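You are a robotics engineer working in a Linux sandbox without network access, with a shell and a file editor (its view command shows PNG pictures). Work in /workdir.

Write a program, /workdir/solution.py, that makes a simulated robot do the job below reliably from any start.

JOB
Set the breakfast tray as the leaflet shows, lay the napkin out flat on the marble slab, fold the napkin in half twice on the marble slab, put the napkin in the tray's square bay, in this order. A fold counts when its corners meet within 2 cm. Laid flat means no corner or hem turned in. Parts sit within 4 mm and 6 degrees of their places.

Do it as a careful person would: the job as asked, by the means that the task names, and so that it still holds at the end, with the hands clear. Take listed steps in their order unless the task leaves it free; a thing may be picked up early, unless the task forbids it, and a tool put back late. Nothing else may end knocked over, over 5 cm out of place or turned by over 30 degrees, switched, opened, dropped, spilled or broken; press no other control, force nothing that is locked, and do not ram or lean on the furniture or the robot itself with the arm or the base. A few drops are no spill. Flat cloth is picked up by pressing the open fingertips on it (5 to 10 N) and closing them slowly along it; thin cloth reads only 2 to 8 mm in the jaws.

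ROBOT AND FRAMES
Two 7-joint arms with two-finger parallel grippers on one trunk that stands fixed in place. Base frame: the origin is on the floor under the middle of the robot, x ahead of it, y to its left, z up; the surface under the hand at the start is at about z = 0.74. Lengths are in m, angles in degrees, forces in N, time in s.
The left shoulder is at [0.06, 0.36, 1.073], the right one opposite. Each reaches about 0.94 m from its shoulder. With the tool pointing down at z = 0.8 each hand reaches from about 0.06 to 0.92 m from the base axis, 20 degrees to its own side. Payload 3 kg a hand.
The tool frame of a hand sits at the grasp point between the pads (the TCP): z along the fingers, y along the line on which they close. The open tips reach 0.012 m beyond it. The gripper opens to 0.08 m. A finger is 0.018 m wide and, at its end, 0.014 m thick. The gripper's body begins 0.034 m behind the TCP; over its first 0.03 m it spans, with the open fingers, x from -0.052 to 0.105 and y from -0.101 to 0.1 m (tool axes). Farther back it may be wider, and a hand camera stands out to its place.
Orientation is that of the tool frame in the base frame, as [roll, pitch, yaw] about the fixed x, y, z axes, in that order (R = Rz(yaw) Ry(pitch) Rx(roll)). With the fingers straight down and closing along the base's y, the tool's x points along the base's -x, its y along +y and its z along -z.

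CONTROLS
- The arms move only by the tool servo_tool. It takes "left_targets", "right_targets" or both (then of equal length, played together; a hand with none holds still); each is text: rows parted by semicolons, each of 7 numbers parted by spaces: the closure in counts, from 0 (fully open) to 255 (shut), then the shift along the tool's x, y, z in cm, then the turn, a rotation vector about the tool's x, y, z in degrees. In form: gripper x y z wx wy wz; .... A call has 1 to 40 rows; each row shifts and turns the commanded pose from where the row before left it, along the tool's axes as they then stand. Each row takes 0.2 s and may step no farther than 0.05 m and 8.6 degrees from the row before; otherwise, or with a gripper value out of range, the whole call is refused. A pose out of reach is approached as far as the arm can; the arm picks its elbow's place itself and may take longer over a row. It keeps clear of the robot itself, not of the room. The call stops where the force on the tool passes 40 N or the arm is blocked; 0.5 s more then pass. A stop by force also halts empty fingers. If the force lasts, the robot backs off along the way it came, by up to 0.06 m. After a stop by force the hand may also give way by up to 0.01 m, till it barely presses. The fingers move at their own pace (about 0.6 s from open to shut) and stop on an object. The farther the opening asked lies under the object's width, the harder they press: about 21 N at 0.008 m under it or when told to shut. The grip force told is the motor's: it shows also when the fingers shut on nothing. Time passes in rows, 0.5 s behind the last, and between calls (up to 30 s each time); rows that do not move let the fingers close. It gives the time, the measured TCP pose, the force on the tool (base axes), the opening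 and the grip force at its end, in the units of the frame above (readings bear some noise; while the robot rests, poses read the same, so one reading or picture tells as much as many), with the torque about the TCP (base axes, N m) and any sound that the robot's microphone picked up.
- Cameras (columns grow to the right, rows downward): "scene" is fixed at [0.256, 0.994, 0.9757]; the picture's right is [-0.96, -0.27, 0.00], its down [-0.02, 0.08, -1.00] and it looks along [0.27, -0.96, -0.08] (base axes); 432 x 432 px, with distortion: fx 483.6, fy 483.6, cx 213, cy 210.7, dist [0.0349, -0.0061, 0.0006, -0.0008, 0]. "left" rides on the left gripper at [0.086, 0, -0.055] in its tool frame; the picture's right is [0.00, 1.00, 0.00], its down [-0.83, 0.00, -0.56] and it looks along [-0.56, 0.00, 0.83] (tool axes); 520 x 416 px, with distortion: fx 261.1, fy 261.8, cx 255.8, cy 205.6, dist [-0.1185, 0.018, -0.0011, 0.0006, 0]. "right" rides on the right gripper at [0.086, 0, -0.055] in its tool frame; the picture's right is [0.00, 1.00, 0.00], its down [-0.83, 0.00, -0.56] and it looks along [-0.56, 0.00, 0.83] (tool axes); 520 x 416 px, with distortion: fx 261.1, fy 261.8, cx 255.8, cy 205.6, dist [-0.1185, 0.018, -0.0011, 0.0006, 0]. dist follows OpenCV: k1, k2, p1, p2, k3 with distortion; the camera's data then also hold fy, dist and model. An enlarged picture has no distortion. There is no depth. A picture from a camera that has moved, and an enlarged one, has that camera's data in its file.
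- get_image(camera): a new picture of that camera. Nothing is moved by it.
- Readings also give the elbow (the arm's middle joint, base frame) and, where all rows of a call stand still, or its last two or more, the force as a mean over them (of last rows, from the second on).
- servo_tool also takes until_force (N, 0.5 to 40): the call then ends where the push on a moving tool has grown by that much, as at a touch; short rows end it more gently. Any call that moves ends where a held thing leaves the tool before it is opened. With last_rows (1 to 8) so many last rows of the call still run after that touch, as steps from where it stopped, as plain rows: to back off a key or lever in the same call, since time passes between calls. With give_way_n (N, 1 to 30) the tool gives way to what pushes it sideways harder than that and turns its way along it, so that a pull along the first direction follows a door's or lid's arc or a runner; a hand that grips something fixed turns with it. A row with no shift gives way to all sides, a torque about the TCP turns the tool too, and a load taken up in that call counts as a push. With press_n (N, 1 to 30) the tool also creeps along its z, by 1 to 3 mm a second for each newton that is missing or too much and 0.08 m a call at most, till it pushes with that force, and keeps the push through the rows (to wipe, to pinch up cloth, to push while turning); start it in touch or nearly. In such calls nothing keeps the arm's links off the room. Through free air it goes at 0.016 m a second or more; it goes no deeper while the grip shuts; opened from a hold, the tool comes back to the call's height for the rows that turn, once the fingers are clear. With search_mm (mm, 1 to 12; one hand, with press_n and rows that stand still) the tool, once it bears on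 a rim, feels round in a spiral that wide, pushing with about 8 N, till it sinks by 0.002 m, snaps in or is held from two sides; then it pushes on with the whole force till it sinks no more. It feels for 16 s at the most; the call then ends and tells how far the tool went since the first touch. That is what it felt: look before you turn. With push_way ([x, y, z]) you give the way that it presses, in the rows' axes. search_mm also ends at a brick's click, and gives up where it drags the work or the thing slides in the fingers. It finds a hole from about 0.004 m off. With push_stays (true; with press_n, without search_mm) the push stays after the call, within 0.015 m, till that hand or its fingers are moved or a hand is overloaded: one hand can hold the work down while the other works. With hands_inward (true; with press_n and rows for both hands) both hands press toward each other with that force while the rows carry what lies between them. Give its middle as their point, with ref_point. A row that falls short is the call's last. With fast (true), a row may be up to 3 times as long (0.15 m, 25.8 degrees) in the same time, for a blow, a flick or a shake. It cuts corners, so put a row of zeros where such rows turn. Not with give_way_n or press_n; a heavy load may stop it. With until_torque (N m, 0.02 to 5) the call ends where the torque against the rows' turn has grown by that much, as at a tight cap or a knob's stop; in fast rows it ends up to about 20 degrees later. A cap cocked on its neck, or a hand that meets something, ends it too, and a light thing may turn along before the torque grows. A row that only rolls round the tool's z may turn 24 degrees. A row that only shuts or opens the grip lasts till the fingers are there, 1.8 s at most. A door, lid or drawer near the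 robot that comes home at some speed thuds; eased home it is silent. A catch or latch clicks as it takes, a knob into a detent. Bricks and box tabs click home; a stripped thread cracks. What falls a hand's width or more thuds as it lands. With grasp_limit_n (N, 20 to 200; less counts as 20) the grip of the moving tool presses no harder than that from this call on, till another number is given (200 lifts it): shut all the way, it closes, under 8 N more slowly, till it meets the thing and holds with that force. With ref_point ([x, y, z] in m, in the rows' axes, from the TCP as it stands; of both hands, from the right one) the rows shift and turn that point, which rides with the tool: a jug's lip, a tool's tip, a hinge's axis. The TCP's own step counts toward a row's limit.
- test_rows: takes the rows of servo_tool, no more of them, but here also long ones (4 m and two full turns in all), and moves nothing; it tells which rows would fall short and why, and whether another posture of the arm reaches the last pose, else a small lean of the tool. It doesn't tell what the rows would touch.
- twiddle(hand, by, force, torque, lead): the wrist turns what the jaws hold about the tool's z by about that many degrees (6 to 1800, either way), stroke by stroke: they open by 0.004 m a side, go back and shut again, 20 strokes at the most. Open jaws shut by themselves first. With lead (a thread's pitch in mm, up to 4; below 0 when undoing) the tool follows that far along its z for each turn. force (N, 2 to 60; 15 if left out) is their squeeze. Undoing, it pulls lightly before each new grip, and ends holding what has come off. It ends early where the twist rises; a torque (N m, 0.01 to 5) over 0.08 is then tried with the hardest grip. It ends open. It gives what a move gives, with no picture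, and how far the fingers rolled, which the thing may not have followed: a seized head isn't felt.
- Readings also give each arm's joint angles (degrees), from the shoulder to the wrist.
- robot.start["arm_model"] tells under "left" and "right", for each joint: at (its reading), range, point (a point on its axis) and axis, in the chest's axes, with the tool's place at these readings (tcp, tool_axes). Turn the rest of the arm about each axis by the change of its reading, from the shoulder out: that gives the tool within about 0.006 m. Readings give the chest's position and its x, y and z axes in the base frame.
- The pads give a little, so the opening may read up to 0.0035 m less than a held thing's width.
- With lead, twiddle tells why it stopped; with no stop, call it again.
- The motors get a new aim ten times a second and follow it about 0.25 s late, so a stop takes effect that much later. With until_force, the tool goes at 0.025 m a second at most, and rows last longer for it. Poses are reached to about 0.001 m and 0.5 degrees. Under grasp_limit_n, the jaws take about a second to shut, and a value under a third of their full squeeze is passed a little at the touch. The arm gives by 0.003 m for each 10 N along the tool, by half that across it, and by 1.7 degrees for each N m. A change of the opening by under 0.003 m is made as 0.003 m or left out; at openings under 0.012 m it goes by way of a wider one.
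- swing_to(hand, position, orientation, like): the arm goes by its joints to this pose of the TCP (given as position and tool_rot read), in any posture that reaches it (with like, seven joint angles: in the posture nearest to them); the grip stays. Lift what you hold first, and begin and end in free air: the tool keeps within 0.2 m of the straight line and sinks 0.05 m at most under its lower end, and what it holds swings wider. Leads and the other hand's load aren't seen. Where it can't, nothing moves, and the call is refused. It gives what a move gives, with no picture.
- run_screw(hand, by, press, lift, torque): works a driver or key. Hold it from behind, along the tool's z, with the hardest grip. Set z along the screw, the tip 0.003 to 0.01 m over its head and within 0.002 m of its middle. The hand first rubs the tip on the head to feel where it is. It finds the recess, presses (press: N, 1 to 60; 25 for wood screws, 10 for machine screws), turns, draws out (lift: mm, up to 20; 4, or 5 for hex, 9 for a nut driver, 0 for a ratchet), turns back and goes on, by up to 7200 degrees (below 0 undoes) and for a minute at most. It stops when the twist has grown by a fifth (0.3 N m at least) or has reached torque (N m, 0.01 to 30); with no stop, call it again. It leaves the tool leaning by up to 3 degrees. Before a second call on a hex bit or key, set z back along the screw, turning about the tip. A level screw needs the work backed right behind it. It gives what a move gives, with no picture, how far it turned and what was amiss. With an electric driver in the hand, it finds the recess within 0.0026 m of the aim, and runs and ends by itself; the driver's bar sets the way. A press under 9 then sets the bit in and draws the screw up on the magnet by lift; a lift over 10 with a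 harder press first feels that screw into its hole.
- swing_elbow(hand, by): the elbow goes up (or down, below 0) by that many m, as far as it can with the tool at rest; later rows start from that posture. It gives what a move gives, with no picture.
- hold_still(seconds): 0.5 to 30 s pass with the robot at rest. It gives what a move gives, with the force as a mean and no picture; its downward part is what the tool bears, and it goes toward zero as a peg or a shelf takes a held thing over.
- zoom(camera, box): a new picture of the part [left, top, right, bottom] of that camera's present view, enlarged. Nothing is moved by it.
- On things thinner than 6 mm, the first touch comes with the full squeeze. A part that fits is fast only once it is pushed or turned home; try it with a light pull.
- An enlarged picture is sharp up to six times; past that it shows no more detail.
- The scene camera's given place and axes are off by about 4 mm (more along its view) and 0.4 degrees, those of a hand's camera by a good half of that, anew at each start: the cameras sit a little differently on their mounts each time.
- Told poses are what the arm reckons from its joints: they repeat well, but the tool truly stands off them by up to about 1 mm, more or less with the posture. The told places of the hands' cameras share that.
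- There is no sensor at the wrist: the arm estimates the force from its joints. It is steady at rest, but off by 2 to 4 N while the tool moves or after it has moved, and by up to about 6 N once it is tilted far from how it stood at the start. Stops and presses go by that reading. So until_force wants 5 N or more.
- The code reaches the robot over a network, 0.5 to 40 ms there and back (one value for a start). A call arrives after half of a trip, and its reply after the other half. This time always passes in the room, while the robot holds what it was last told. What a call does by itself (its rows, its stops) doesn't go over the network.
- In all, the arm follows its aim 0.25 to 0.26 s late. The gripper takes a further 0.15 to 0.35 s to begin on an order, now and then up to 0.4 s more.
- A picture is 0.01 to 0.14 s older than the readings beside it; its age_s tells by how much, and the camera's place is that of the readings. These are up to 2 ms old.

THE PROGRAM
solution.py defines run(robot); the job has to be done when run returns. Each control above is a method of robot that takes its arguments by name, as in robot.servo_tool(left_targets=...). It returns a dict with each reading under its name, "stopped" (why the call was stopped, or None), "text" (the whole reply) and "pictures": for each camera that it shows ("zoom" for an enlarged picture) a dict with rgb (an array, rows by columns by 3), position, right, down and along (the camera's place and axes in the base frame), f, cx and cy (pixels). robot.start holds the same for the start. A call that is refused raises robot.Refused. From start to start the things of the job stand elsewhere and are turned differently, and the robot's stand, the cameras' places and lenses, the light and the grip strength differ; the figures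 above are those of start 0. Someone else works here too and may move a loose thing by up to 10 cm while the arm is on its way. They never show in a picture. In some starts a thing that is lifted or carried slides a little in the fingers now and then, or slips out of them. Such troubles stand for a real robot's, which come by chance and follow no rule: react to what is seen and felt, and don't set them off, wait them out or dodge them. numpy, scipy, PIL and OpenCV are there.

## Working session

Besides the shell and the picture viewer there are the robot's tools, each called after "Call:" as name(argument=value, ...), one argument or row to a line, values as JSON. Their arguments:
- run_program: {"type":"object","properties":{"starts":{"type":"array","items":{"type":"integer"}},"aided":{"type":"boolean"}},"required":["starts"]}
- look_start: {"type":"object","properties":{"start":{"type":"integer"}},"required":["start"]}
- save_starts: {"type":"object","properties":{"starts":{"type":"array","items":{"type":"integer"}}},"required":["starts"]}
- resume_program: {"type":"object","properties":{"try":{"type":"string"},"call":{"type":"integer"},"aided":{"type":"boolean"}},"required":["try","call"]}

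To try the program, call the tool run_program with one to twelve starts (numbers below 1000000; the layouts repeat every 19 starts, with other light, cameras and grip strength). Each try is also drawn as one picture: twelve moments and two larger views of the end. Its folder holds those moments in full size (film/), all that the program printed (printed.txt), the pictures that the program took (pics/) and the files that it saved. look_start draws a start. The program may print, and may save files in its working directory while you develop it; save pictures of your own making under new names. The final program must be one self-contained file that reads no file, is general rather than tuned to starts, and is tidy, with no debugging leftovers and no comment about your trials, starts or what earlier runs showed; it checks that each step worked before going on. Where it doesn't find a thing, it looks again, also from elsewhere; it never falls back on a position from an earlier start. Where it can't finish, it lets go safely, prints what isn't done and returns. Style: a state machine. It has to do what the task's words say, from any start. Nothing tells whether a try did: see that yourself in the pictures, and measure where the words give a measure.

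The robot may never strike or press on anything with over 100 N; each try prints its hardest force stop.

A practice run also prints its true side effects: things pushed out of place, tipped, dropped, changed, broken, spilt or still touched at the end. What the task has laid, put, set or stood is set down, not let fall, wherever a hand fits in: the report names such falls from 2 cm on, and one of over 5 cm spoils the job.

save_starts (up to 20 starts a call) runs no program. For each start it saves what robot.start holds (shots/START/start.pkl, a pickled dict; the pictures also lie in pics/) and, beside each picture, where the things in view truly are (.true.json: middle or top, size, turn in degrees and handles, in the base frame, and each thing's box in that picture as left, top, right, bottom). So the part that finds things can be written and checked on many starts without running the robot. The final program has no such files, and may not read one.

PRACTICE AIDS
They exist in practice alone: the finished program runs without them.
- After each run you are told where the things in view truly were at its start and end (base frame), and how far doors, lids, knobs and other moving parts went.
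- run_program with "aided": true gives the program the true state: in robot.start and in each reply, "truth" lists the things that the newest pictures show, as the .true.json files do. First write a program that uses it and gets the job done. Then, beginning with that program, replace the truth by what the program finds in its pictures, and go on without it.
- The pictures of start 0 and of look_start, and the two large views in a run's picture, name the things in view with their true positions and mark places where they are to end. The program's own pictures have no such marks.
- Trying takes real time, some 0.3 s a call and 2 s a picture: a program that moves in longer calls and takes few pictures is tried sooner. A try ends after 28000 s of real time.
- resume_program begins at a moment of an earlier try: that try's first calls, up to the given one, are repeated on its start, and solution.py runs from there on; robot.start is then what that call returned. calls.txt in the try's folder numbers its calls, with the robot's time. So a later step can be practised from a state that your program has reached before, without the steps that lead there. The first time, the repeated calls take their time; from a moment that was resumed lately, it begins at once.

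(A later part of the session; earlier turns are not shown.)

View /workdir/view/all_right.png

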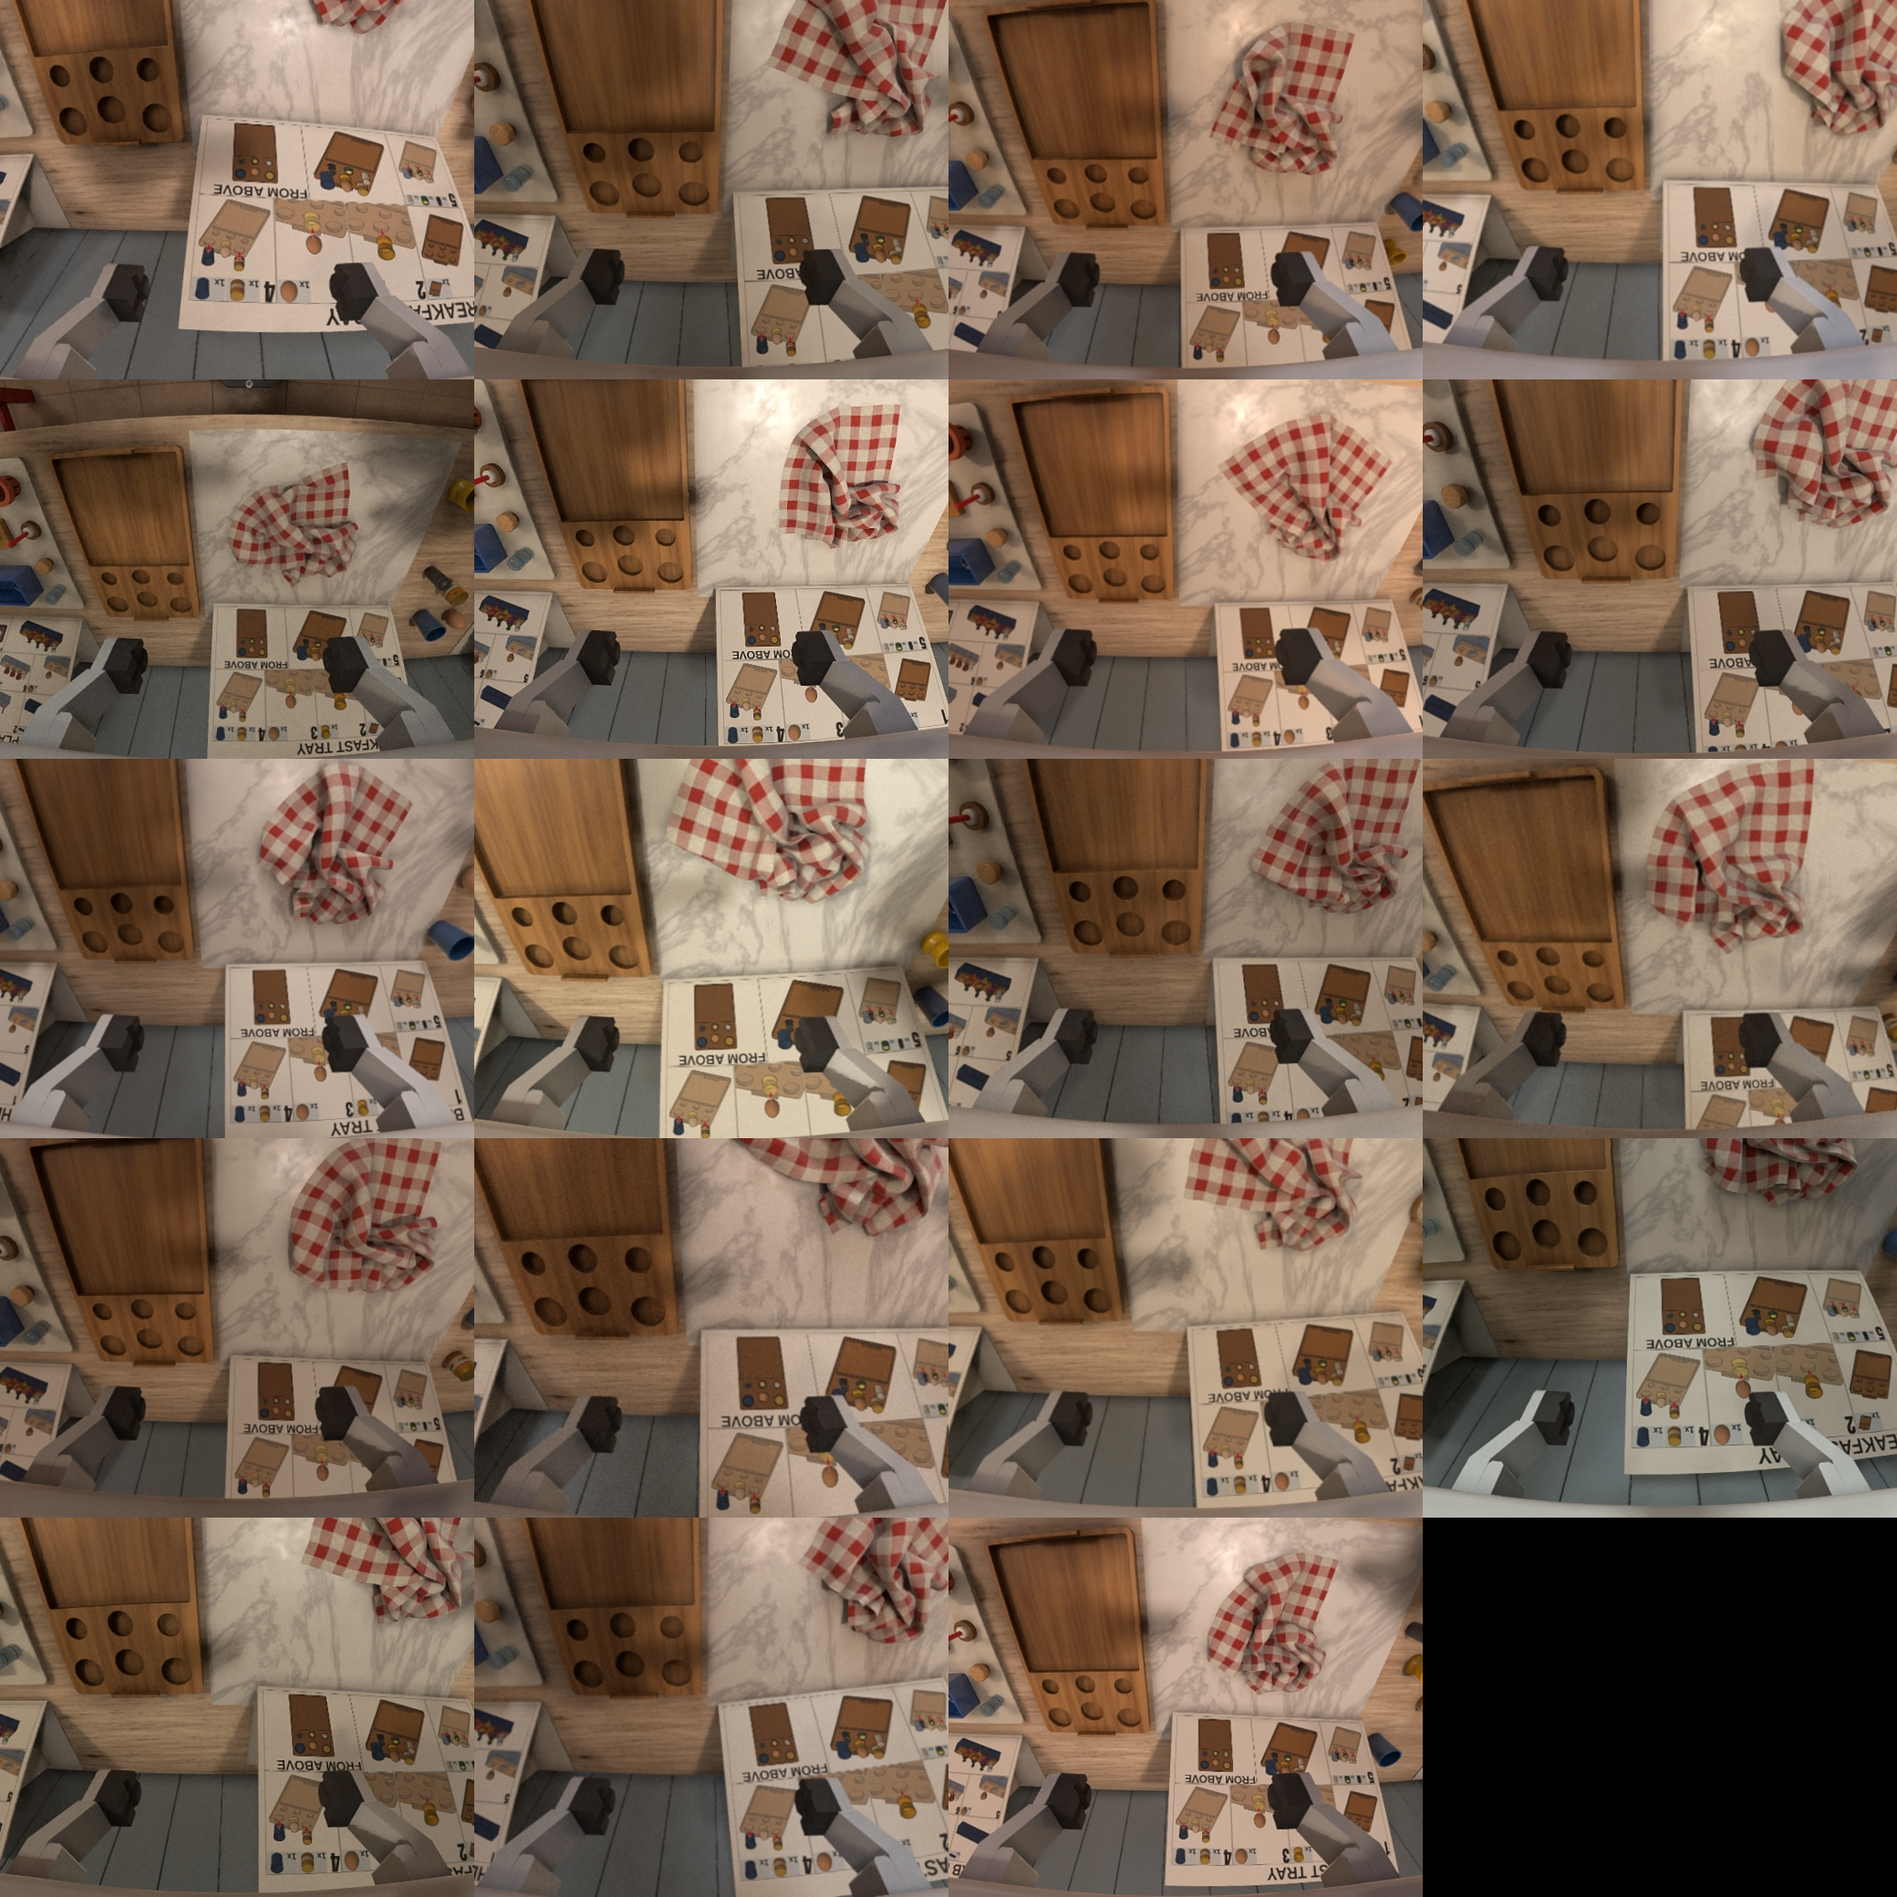

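View /workdir/view/all_scene.png

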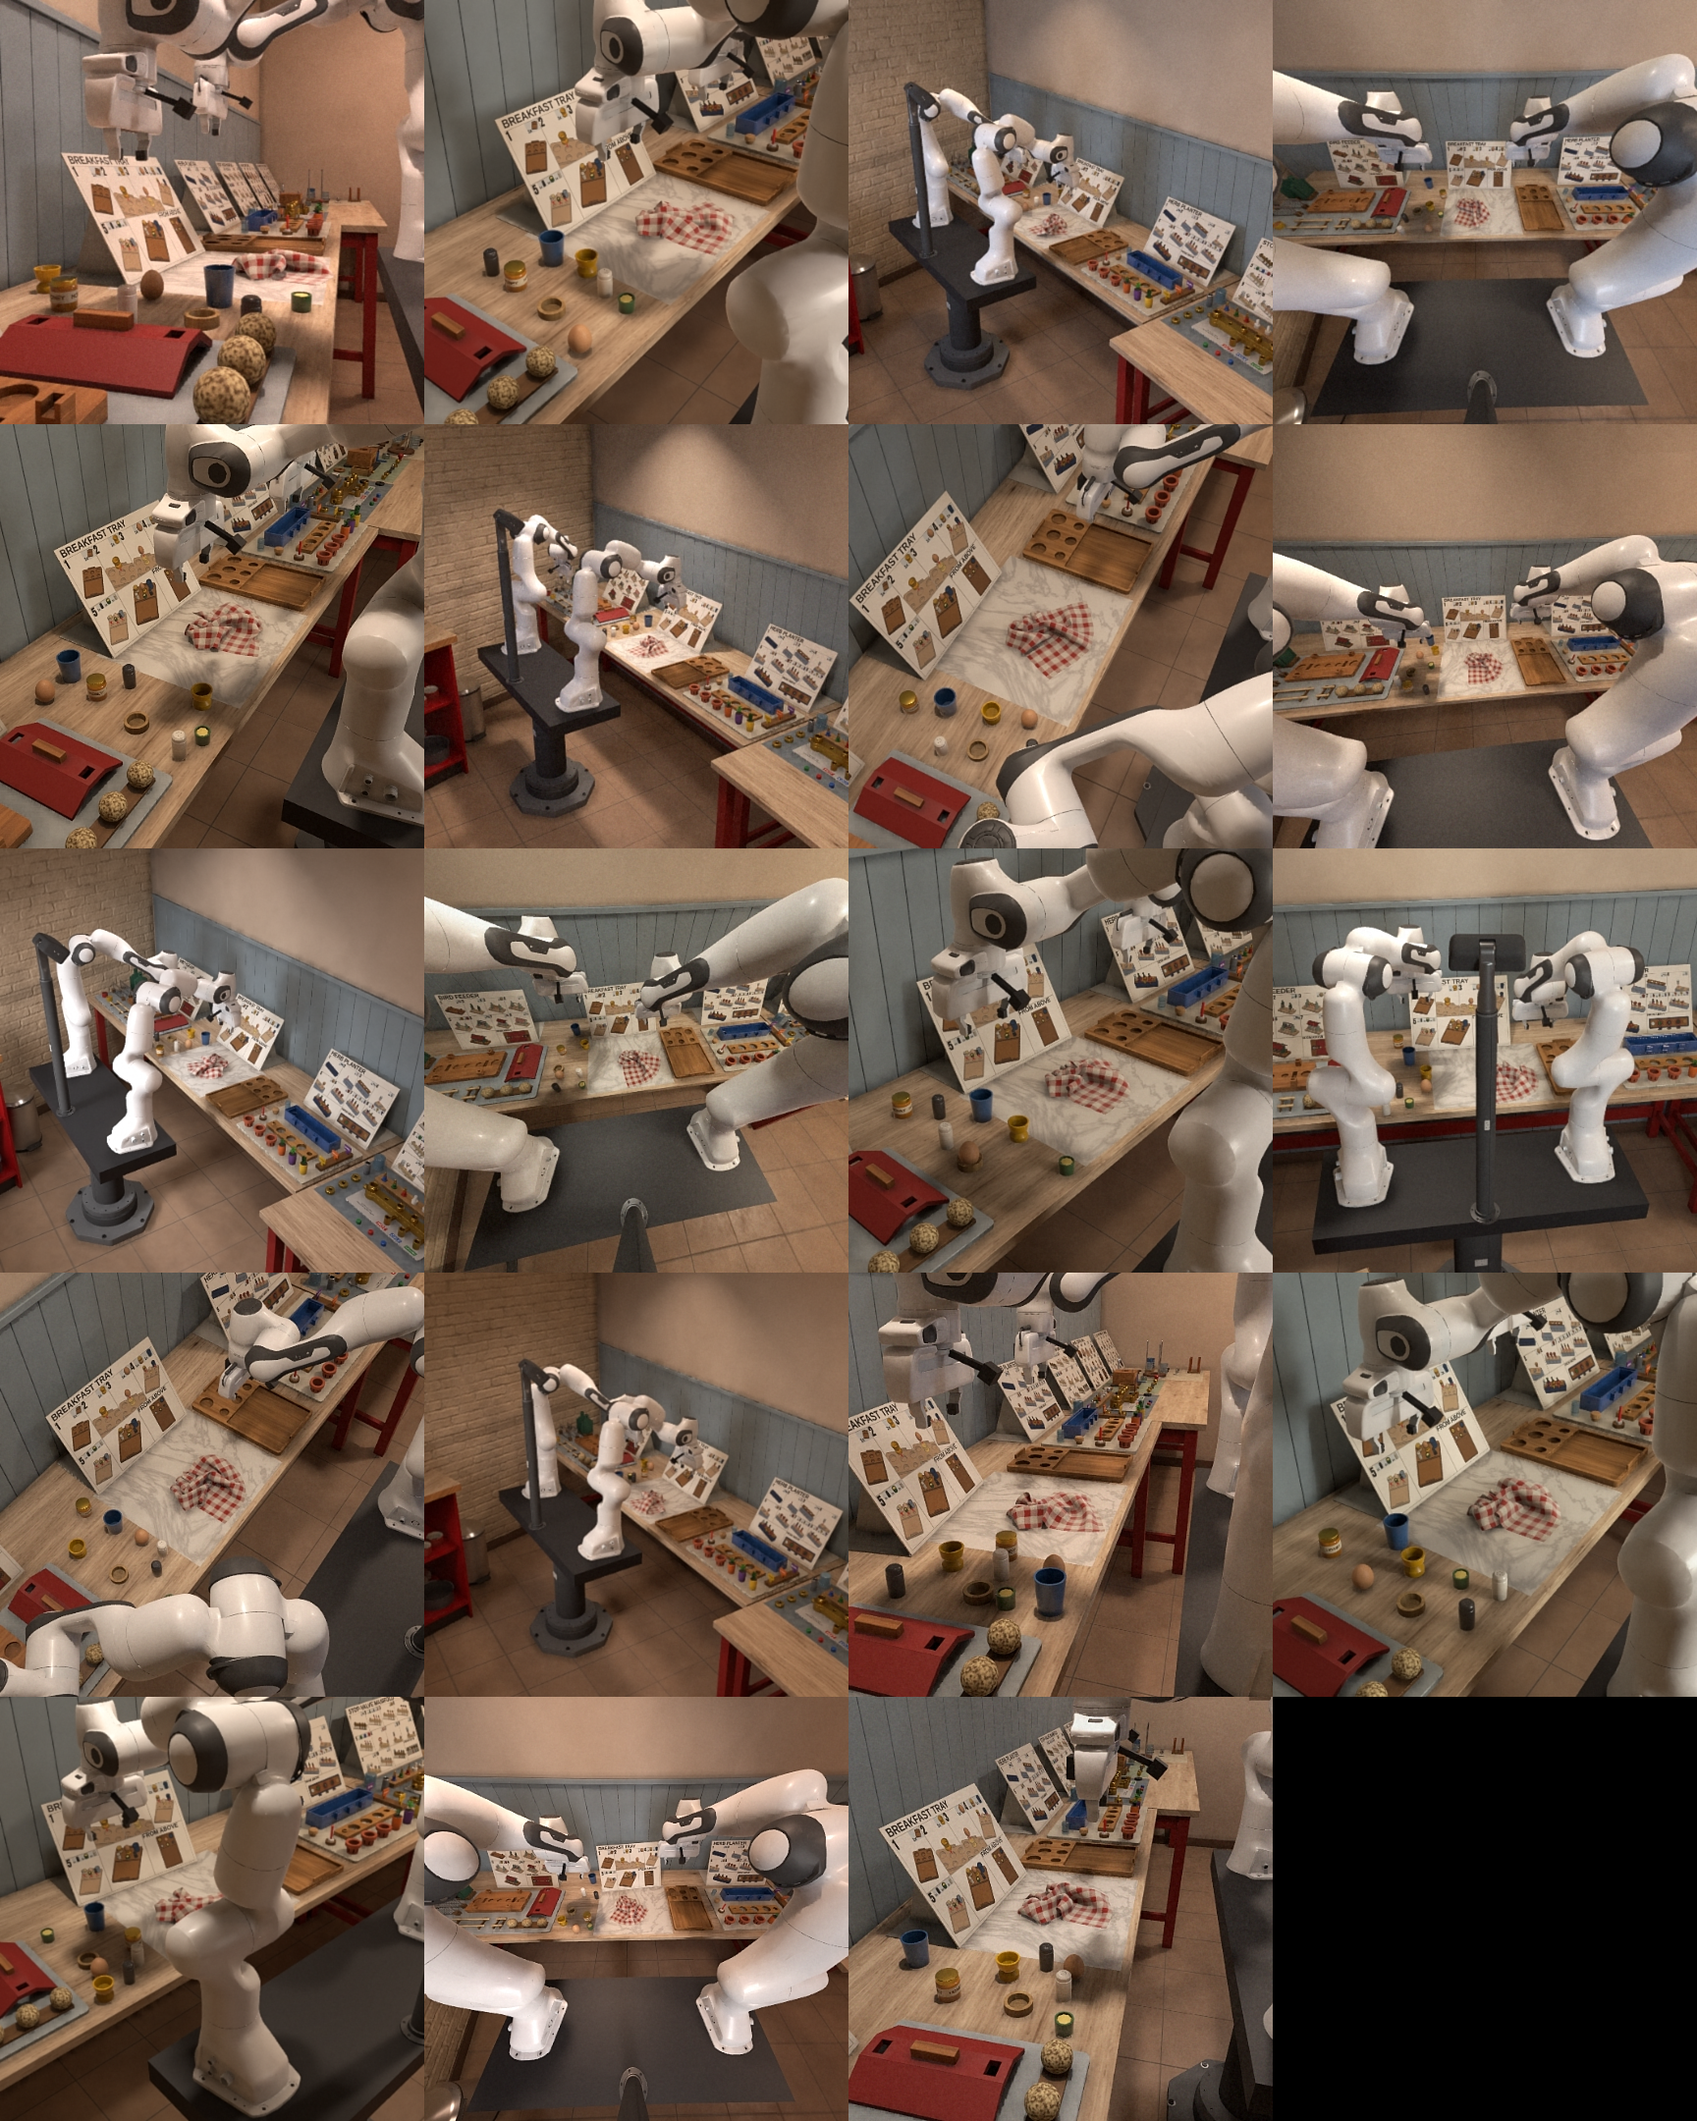

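View /workdir/view/all_left.png

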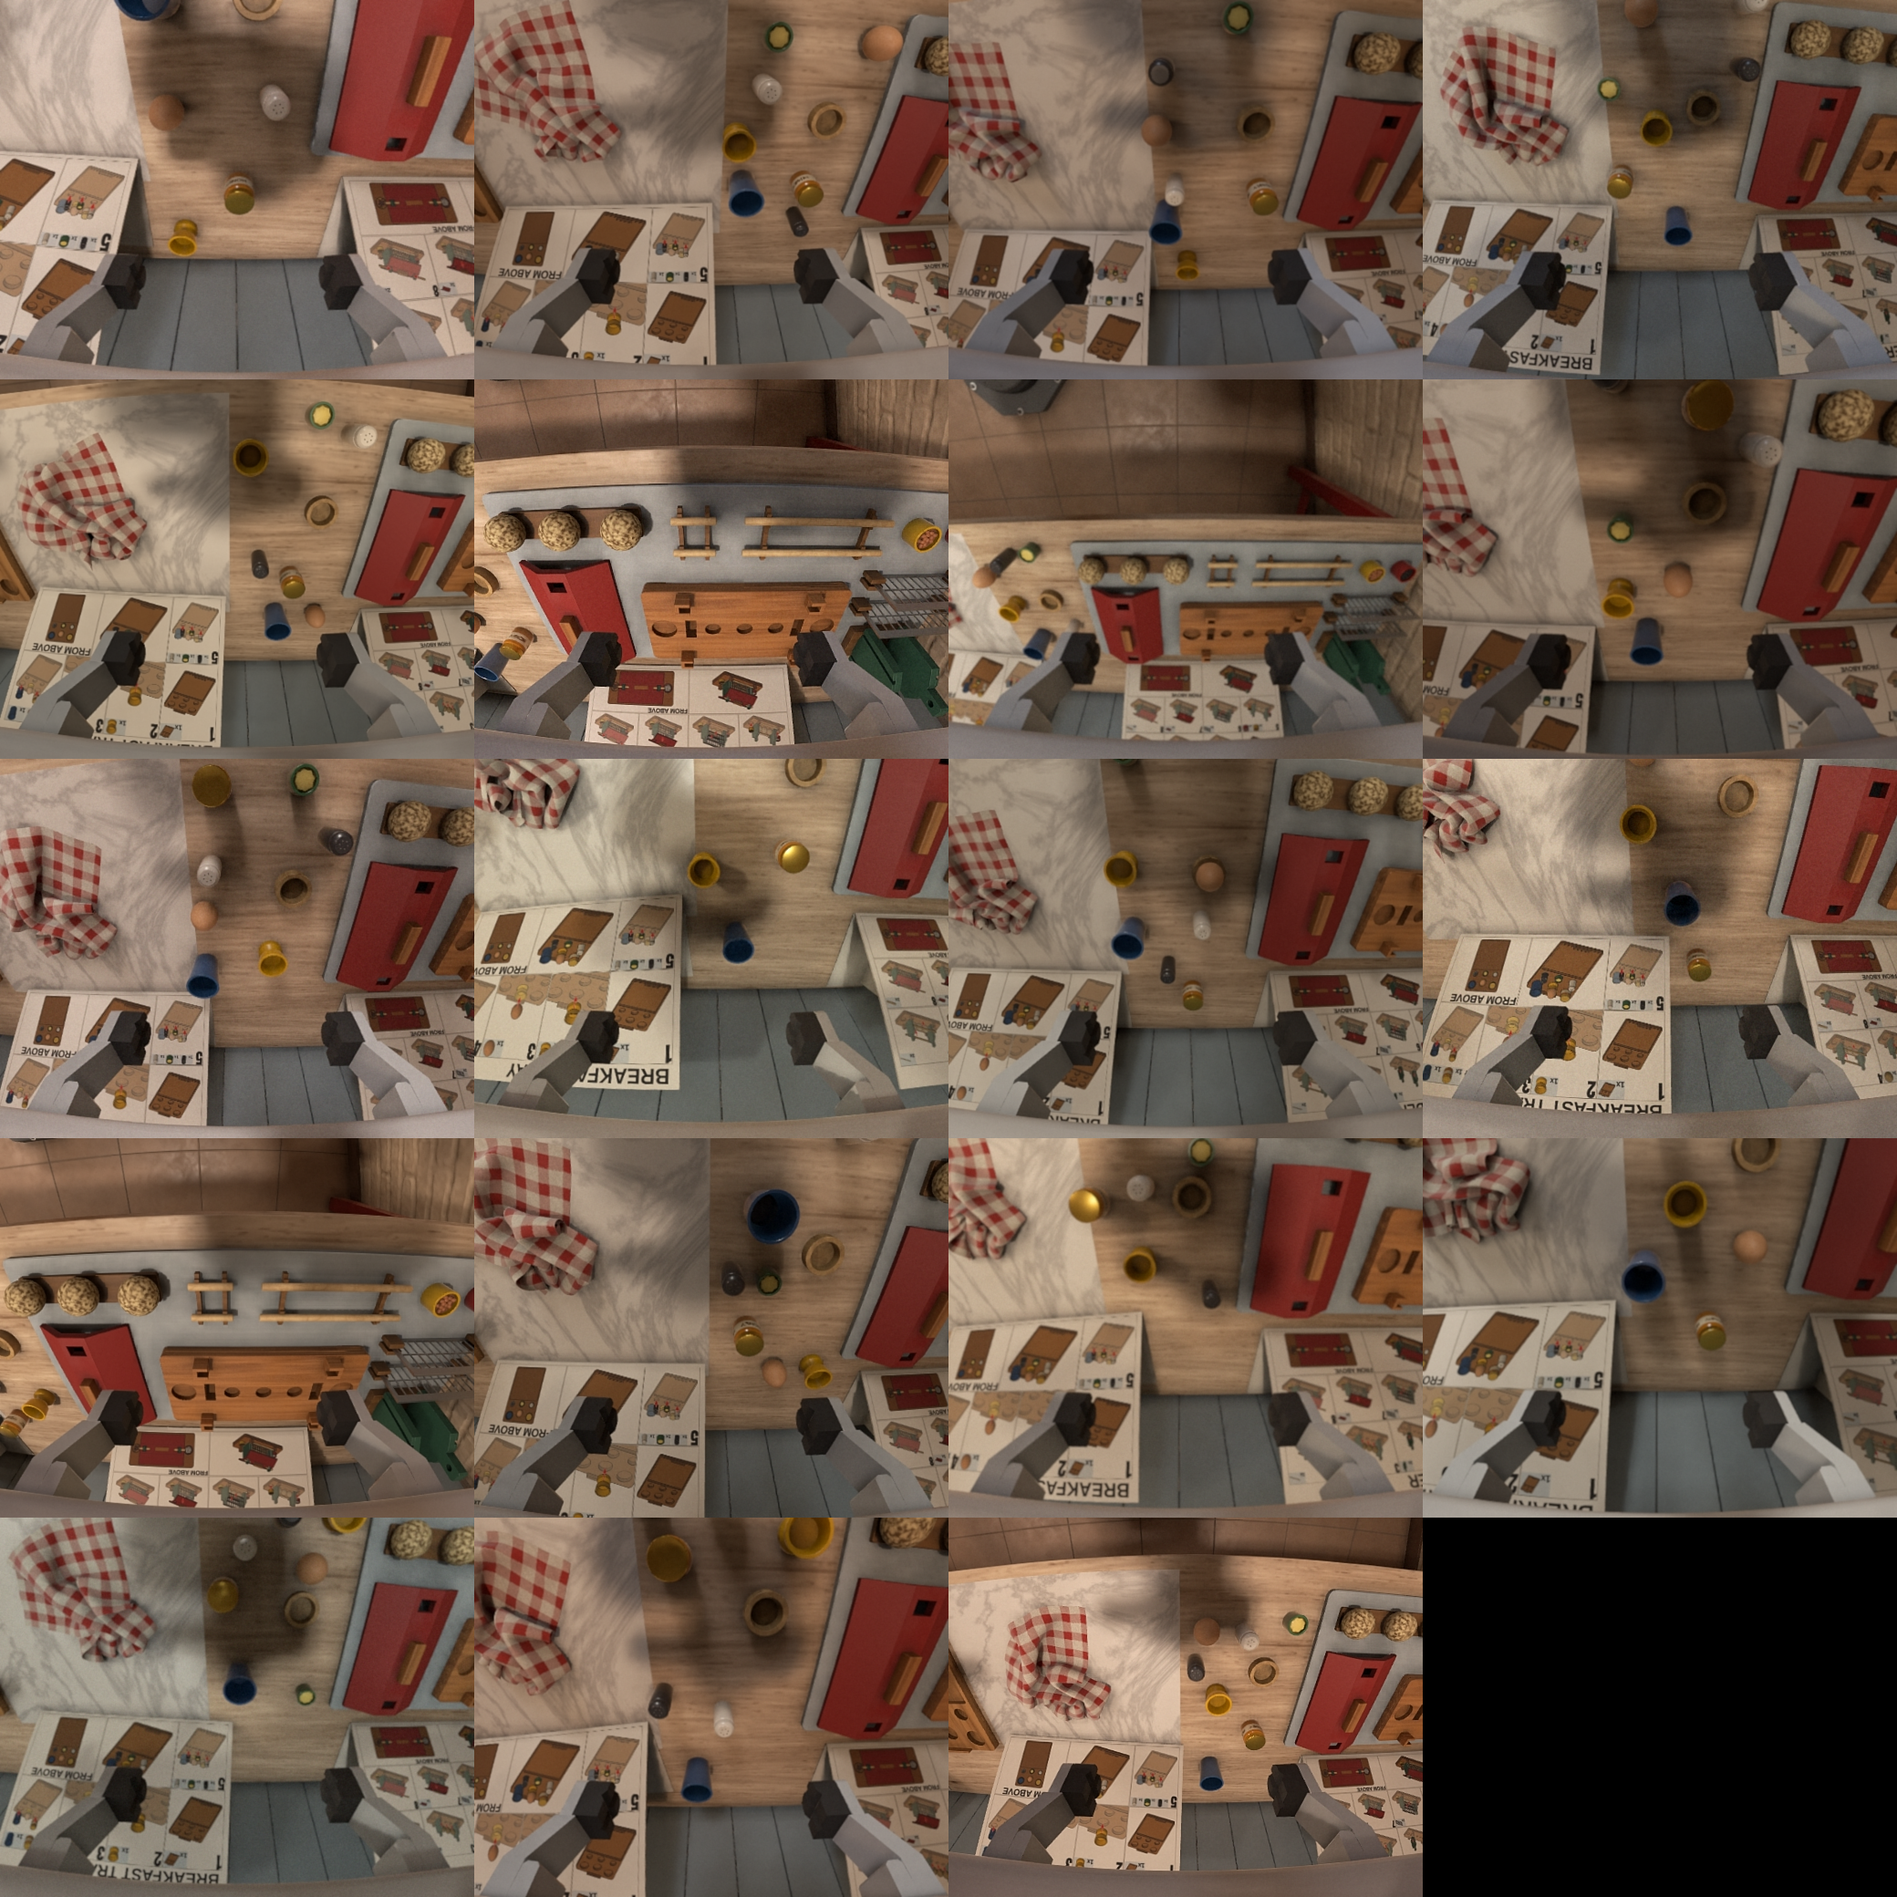

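```bash
cd /workdir; cat > dev/base0.py <<'E'
import numpy as np, cv2, pickle, time
from scipy.spatial.transform import Rotation as Rot
def down(yaw=0.0, pitch=0.0, roll=0.0):
    return Rot.from_euler('z',yaw,degrees=True).as_matrix()@np.diag([-1.,1,-1])@Rot.from_euler('yx',[pitch,roll],degrees=True).as_matrix()
class Bot:
    def __init__(s,robot):
        s.r=robot; s.last=robot.start; s.p={}; s.R={}; s.g={'left':0,'right':0}
        for h in s.g: s.sync(h)
        s.n=0
    def sync(s,h):
        s.p[h]=np.array(s.last[h+'_position']); s.R[h]=Rot.from_euler('xyz',s.last[h+'_tool_rot'],degrees=True).as_matrix()
    def rows(s,h,p,R=None,g=None,step=0.045,n=None):
        p0,R0=s.p[h],s.R[h]; p=np.array(p,float)
        if R is None:R=R0
        if g is None:g=s.g[h]
        rv=Rot.from_matrix(R0.T@R).as_rotvec()
        n=n or max(1,int(np.ceil(np.linalg.norm(p-p0)/step)),int(np.ceil(np.degrees(np.linalg.norm(rv))/8)))
        out=[]
        for i in range(n):
            Ri=R0@Rot.from_rotvec(rv*i/n).as_matrix()
            d=Ri.T@(p-p0)/n*100
            out.append('%d %.4f %.4f %.4f %.4f %.4f %.4f'%(g,*d,*np.degrees(rv/n)))
        s.p[h],s.R[h],s.g[h]=p,R,g
        return out
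    def go(s,h,p,R=None,g=None,step=0.045,**k):
        r=s.rows(h,p,R,g,step)
        t=time.time()
        s.last=s.r.servo_tool(**{h+'_targets':';'.join(r)},**k)
        print(h,'->',np.round(p,4),s.last[h+'_position'],s.last[h+'_tool_rot'],s.last['stopped'],'pics',list(s.last.get('pictures',{})),'clk',s.last['clock'],'real %.1f'%(time.time()-t))
        return s.last
    def shot(s,c,name,box=None):
        t=time.time()
        r=s.r.get_image(camera=c) if box is None else s.r.zoom(camera=c,box=box)
        print(name,'real %.1f'%(time.time()-t),[ (k,v['rgb'].shape) for k,v in r['pictures'].items()])
        pickle.dump(r,open(name+'.pkl','wb'))
        return r
E
cat dev/base0.py > solution.py; cat >> solution.py <<'E'
def run(robot):
    b=Bot(robot)
    b.go('left',[0.45,0.40,1.07],down())
    r=b.go('right',[0.50,-0.06,1.08],down(0,-15))
    print(r['text'])
    b.shot('right','leaf')
    r=b.shot('right','leafz',[100,80,420,336]); print(r['text']); print({k:v for k,v in r['pictures']['zoom'].items() if k!='rgb'})
    b.go('right',[0.50,-0.06,1.08],down(0,34))
    b.shot('right','nap')
    b.go('right',[0.62,-0.406,0.95],down(0,34))
    b.shot('right','tray')
    b.go('left',[0.55,0.28,1.07],down(0,34))
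    b.shot('left','parts')
    try:
        print(robot.test_rows(right_targets='0 0 60 0 0 0 0')['text'])
    except Exception as e: print(e)
E
```

```text
(no output)
```

Call:
run_program(
  starts=[0],
  aided=true,
)

```text
start 0: the program ran to its end; ended at 10 s after 11 calls; force stops 0; side effects: none; picture: runs/002_start0/film.png
truly, at the start (base frame, m): blue coffee beaker middle [0.46, 0.215, 0.773], turned 96.0 degrees; small honey pot middle [0.704, 0.304, 0.766], turned 170.0 degrees; yellow egg cup middle [0.799, 0.211, 0.763], turned -121.0 degrees; boiled egg middle [0.585, 0.213, 0.767], turned -59.0 degrees; salt shaker middle [0.571, 0.343, 0.769], turned -16.0 degrees; pepper shaker middle [0.379, 0.354, 0.769], turned -150.0 degrees; green butter pot middle [0.323, 0.207, 0.754], turned -157.0 degrees; napkin middle [0.409, -0.063, 0.755], its own corners [[0.443, -0.031, 0.741], [0.498, -0.092, 0.759], [0.437, -0.183, 0.741], [0.303, 0.031, 0.743]], 33% lying open; marble slab top [0.495, -0.06, 0.74], turned 90.0 degrees; tray's square bay top [0.421, -0.406, 0.747], turned -90.0 degrees; wooden egg rest middle [0.46, 0.32, 0.749], turned -90.0 degrees; red feeder roof middle [0.525, 0.5, 0.78], turned 0.0 degrees; breakfast leaflet middle [0.738, -0.061, 0.873], turned -94.0 degrees; fat ball middle [0.355, 0.45, 0.781], turned -90.0 degrees; breakfast tray middle [0.488, -0.406, 0.756], turned -90.0 degrees; fat ball middle [0.355, 0.53, 0.781], turned -90.0 degrees
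truly, at the end (base frame, m): blue coffee beaker middle [0.46, 0.215, 0.773], turned 96.0 degrees; small honey pot middle [0.704, 0.304, 0.766], turned 170.0 degrees; yellow egg cup middle [0.799, 0.211, 0.763], turned -121.0 degrees; boiled egg middle [0.585, 0.213, 0.767], turned -59.0 degrees; salt shaker middle [0.571, 0.343, 0.769], turned -16.0 degrees; pepper shaker middle [0.379, 0.354, 0.769], turned -150.0 degrees; green butter pot middle [0.323, 0.207, 0.754], turned -157.0 degrees; napkin middle [0.409, -0.063, 0.755], its own corners [[0.443, -0.031, 0.741], [0.498, -0.092, 0.759], [0.437, -0.183, 0.741], [0.303, 0.031, 0.743]], 33% lying open; marble slab top [0.495, -0.06, 0.74], turned 90.0 degrees; tray's square bay top [0.421, -0.406, 0.747], turned -90.0 degrees; breakfast tray middle [0.488, -0.406, 0.756], turned -90.0 degrees; clear sight tube middle [0.585, -0.605, 0.774], turned -90.0 degrees; cork stopper middle [0.515, -0.603, 0.765], turned -90.0 degrees; level float middle [0.44, -0.605, 0.785], turned -90.0 degrees; wooden egg rest middle [0.46, 0.32, 0.749], turned -90.0 degrees; red feeder roof middle [0.525, 0.5, 0.78], turned 0.0 degrees
left -> [0.45 0.4  1.07] [0.4496, 0.3995, 1.0701] [-179.9, 0.3, 179.9] None pics [] clk 1.5 real 1.3
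right -> [ 0.5  -0.06  1.08] [0.5002, -0.0605, 1.0797] [-179.9, 15.2, 179.9] None pics [] clk 2.9 real 1.3
clock: 2.9
left_position: [0.45, 0.3991, 1.0702]
left_tool_rot: [-180.0, 0.0, -180.0]
left_force: [-0.2, -0.6, 0.3]
left_torque: [-0.1, -0.13, -0.15]
left_grip_width: 0.08
left_gripper_force: 0.0
left_joint angles: [-0.3, -27.5, -5.1, 146.4, -2.7, 60.9, -3.6]
left_elbow: [-0.013, 0.3671, 1.391]
right_position: [0.5002, -0.0605, 1.0797]
right_tool_rot: [-179.9, 15.2, 179.9]
right_force: [0.2, 0.5, 0.1]
right_torque: [-0.03, 0.1, -0.04]
right_grip_width: 0.08
right_gripper_force: 0.0
right_joint angles: [19.5, -9.0, 16.4, 130.9, -9.0, 45.8, 41.7]
right_elbow: [0.079, -0.3281, 1.397]
right joints allow a turn about the tool's z of: [80.0, -250.0]
chest position: [0.0001, -0.0002, 1.0731]
chest axes: [[1.0, 0.0, -0.0002], [0.0, 1.0, 0.0003], [0.0002, -0.0003, 1.0]]
leaf real 0.6 [('right', (416, 520, 3))]
leafz real 0.4 [('zoom', (417, 520, 3))]
1.50 times; it has an f, cx and cy of its own
{'position': array([ 0.4039, -0.0594,  1.1094]), 'right': array([3.3e-03, 1.0e+00, 4.0e-04]), 'down': array([ 0.6519, -0.0025,  0.7584]), 'along': array([ 0.7584, -0.0022, -0.6519]), 'f': 390.9, 'cx': 252.8, 'cy': 203.6, 'age_s': 0.048}
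right -> [ 0.5  -0.06  1.08] [0.5003, -0.0601, 1.0805] [179.7, -33.8, -179.8] None pics [] clk 4.8 real 1.2
nap real 0.7 [('right', (416, 520, 3))]
right -> [ 0.62  -0.406  0.95 ] [0.6199, -0.4043, 0.9511] [179.8, -33.8, -179.8] None pics [] clk 7.9 real 2.3
tray real 1.0 [('right', (416, 520, 3))]
left -> [0.55 0.28 1.07] [0.5495, 0.2795, 1.0703] [179.8, -34.1, -179.9] None pics [] clk 9.7 real 1.2
parts real 0.6 [('left', (416, 520, 3))]
right hand would fall short: row 1 (row 1: the arm is stretched; short by 0.142 m and 0.0 degrees; no clear posture reaches the last pose from here)
```

```bash
cd /workdir; ls runs/002_start0 runs/002_start0/*/; cat runs/002_start0/calls.txt; python3 -c "
import pickle,cv2,numpy as np
ims=[list(pickle.load(open(f'runs/002_start0/{n}.pkl','rb'))['pictures'].values())[0]['rgb'][:416] for n in ['leaf','nap','tray','parts']]
m=np.vstack([np.hstack(ims[:2]),np.hstack(ims[2:])])
cv2.imwrite('view/a.png',cv2.resize(m[::-1,::-1,::-1],None,fx=1.5,fy=1.5,interpolation=cv2.INTER_CUBIC))
r=pickle.load(open('runs/002_start0/tray.pkl','rb'));print(r.keys());print(r['truth'])
"
```

```text
runs/002_start0:
calls.txt
film
film.png
leaf.pkl
leafz.pkl
nap.pkl
parts.pkl
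pics
printed.txt
solution.py
tray.pkl

runs/002_start0/film/:
00_0s.png
01_0s.png
02_0s.png
03_8s.png
04_8s.png
05_8s.png
06_8s.png
07_8s.png
08_8s.png
09_10s.png
10_10s.png
11_10s.png

runs/002_start0/pics/:
000_left.json
000_left.png
000_right.json
000_right.png
000_scene.json
000_scene.png
003_right.json
003_right.png
004_zoom.json
004_zoom.png
006_right.json
006_right.png
009_right.json
009_right.png
011_left.json
011_left.png
1 1.5 s servo_tool
2 2.9 s servo_tool
3 2.9 s get_image
4 2.9 s zoom
5 4.8 s servo_tool
6 4.8 s get_image
7 7.9 s servo_tool
8 7.9 s get_image
9 9.7 s servo_tool
10 9.7 s get_image
11 9.8 s test_rows
dict_keys(['stopped', 'text', 'taken', 'truth', 'pictures'])
[{'name': 'blue coffee beaker', 'centre': [0.46, 0.215, 0.773], 'size': [0.055, 0.055, 0.066], 'yaw': 96.0, 'tilt': 0, 'foot_top_z': [0.74, 0.806]}, {'name': 'small honey pot', 'centre': [0.704, 0.304, 0.766], 'size': [0.044, 0.044, 0.052], 'yaw': 170.0, 'tilt': 0, 'foot_top_z': [0.74, 0.792]}, {'name': 'yellow egg cup', 'centre': [0.799, 0.211, 0.763], 'size': [0.049, 0.049, 0.046], 'yaw': -121.0, 'tilt': 0, 'foot_top_z': [0.74, 0.786]}, {'name': 'boiled egg', 'centre': [0.585, 0.213, 0.767], 'size': [0.042, 0.042, 0.054], 'yaw': -59.0, 'tilt': 0, 'foot_top_z': [0.74, 0.794]}, {'name': 'salt shaker', 'centre': [0.571, 0.343, 0.769], 'size': [0.03, 0.03, 0.058], 'yaw': -16.0, 'tilt': 0, 'foot_top_z': [0.74, 0.798]}, {'name': 'pepper shaker', 'centre': [0.379, 0.354, 0.769], 'size': [0.03, 0.03, 0.058], 'yaw': -150.0, 'tilt': 0, 'foot_top_z': [0.74, 0.798]}, {'name': 'green butter pot', 'centre': [0.323, 0.207, 0.754], 'size': [0.034, 0.034, 0.028], 'yaw': -157.0, 'tilt': 0, 'foot_top_z': [0.74, 0.768]}, {'name': 'napkin', 'centre': [0.409, -0.063, 0.755], 'corners': [[0.291, -0.11, 0.746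], [0.437, -0.183, 0.741], [0.502, -0.023, 0.741], [0.303, 0.031, 0.743]], 'top_z': 0.791, 'own_corners': [[0.443, -0.031, 0.741], [0.498, -0.092, 0.759], [0.437, -0.183, 0.741], [0.303, 0.031, 0.743]], 'lies_open': 0.33}, {'name': 'marble slab', 'top': [0.495, -0.06, 0.74], 'size': [0.45, 0.41], 'yaw': 90.0}, {'name': "tray's square bay", 'top': [0.421, -0.406, 0.747], 'size': [0.206, 0.206], 'yaw': -90.0}, {'name': 'breakfast tray', 'centre': [0.488, -0.406, 0.756], 'size': [0.222, 0.356, 0.033], 'yaw': -90.0, 'tilt': 0, 'foot_top_z': [0.74, 0.773]}, {'name': 'clear sight tube', 'centre': [0.585, -0.605, 0.774], 'size': [0.026, 0.026, 0.045], 'yaw': -90.0, 'tilt': 0, 'foot_top_z': [0.752, 0.797]}, {'name': 'cork stopper', 'centre': [0.515, -0.603, 0.765], 'size': [0.032, 0.032, 0.026], 'yaw': -90.0, 'tilt': 0, 'foot_top_z': [0.752, 0.778]}, {'name': 'fat ball', 'centre': [0.355, 0.45, 0.781], 'size': [0.049, 0.049, 0.049], 'yaw': -90.0, 'tilt': 0, 'foot_top_z': [0.756, 0.805]}, {'name': 'red feeder roof', 'centre': [0.525, 0.5, 0.78], 'size': [0.224, 0.144, 0.056], 'yaw': 0.0, 'tilt': 0, 'foot_top_z': [0.752, 0.808]}, {'name': 'level float', 'centre': [0.44, -0.605, 0.785], 'size': [0.02, 0.02, 0.066], 'yaw': -90.0, 'tilt': 0, 'foot_top_z': [0.752, 0.818]}]
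```

View /workdir/view/a.png

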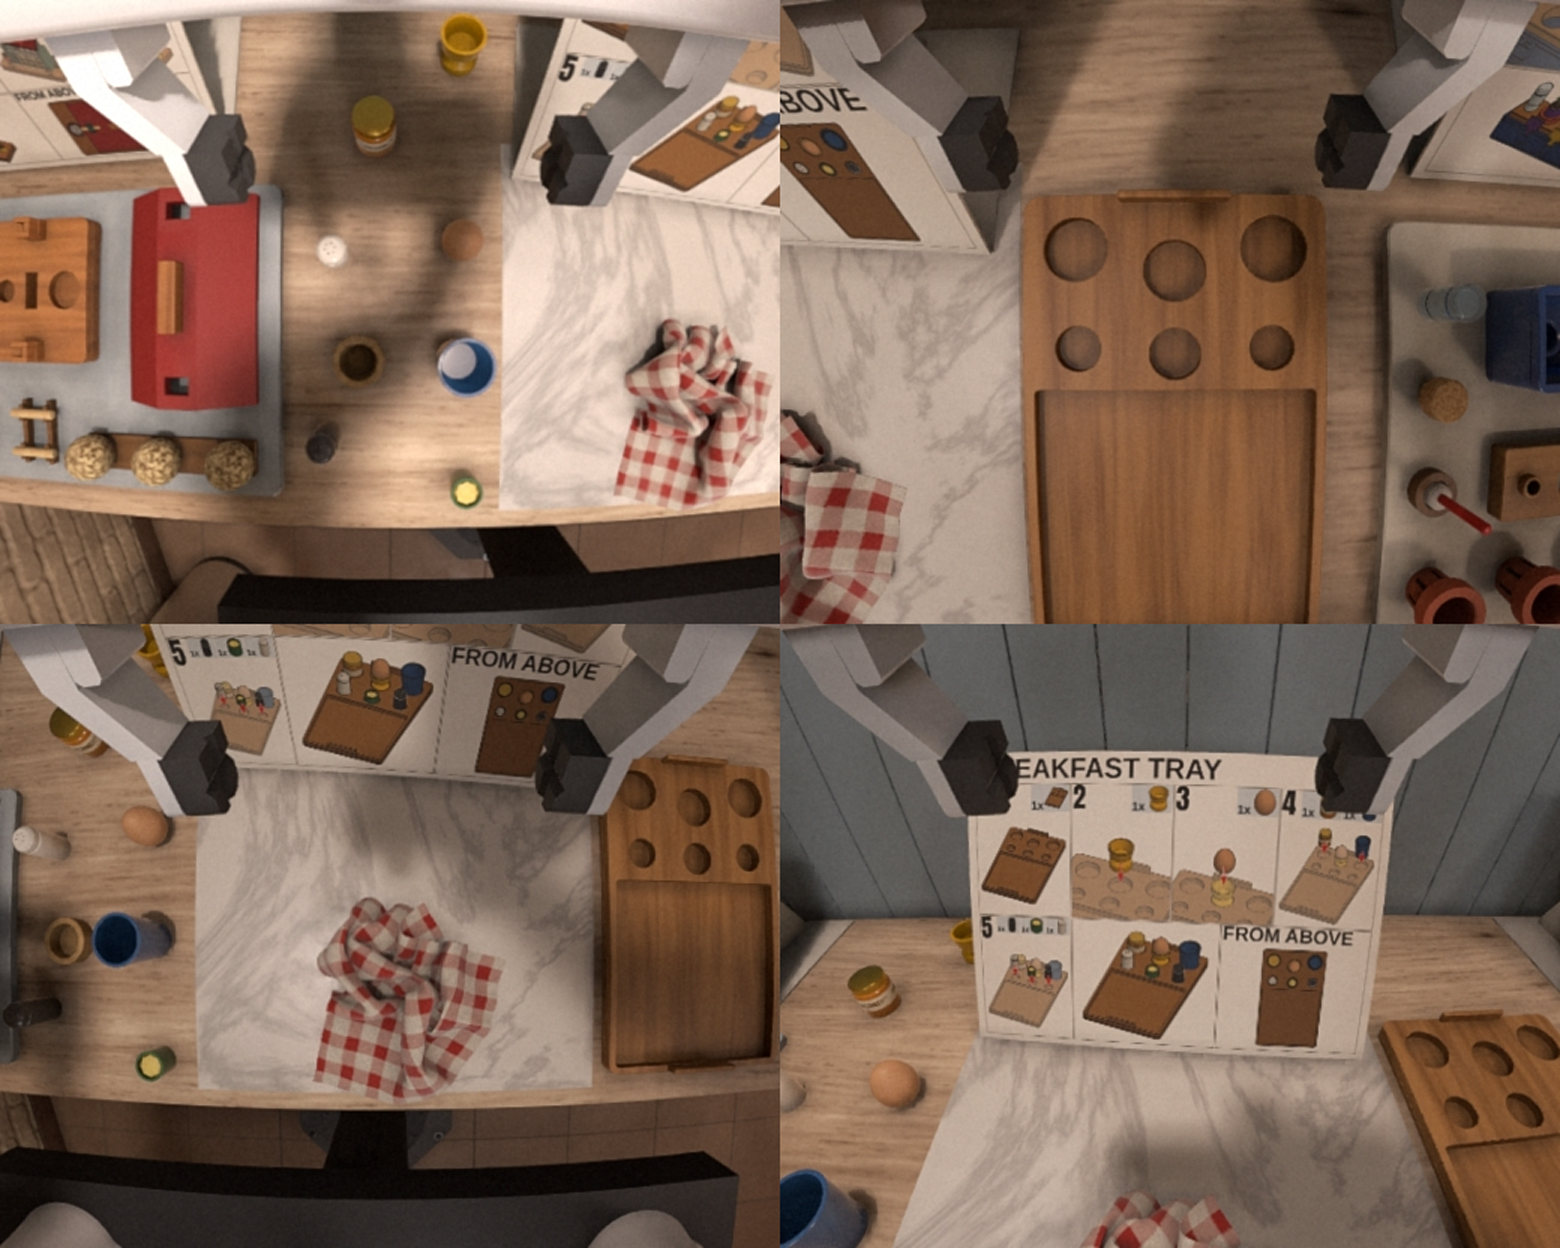

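```bash
cd /workdir; cat dev/base0.py > solution.py; cat >> solution.py <<'E'
def proj(pic,P):
    d=np.array(P)-pic['position']; x=d@pic['right']/(d@pic['along']); y=d@pic['down']/(d@pic['along'])
    r2=x*x+y*y; k=pic['dist']; s=1+k[0]*r2+k[1]*r2*r2
    return np.array([pic['cx']+pic['f']*x*s,pic['cy']+pic['fy']*y*s])
def zo(b,h,name,P,w):
    pic=b.r.get_image(camera=h)['pictures'][h]
    u,v=proj(pic,P)
    b.shot(h,name,[int(max(0,u-w)),int(max(0,v-w*.8)),int(min(520,u+w)),int(min(416,v+w*.8))])
def run(robot):
    b=Bot(robot)
    b.go('left',[0.45,0.40,1.07],down())
    r=b.go('right',[0.55,-0.06,1.03],down(0,-15))
    zo(b,'right','l1',[0.70,-0.19,0.80],45)
    zo(b,'right','l2',[0.70,-0.05,0.80],55)
    zo(b,'right','l3',[0.70,0.09,0.81],45)
    zo(b,'right','l4',[0.76,-0.22,0.92],60)
    b.go('right',[0.45,-0.30,1.05],down(0,0))
    b.go('left',[0.45,0.28,0.90],down(0,-20))
    zo(b,'left','p1',[0.704,0.304,0.766],22)
    zo(b,'left','p2',[0.799,0.211,0.763],22)
    zo(b,'left','p3',[0.585,0.213,0.767],35)
    zo(b,'left','p4',[0.571,0.343,0.769],35)
    b.go('left',[0.30,0.28,0.88],down(0,-10))
    zo(b,'left','p5',[0.46,0.215,0.773],45)
    zo(b,'left','p6',[0.379,0.354,0.769],45)
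    zo(b,'left','p7',[0.323,0.207,0.754],45)
    b.go('left',[0.45,0.25,1.0],down(0,0))
    b.go('left',[0.45,0.20,1.1],down(0,0))
    b.go('right',[0.45,-0.15,1.10],down(90,-56))
    b.shot('right','h1')
    zo(b,'right','h2',[0.45,0.2,1.15],90)
    b.go('left',[0.45,0.20,1.1],down(-90,0))
    zo(b,'right','h3',[0.45,0.2,1.15],110)
    b.go('left',[0.45,0.20,1.1],down(-90,0),g=255)
    robot.hold_still(seconds=1)
    zo(b,'right','h4',[0.45,0.2,1.12],45)
    b.go('right',[0.45,-0.30,1.05],down(0,0))
    b.go('right',[0.50,-0.406,0.85],down(0,-10))
    b.shot('right','t1')
E
```

```text
(no output)
```

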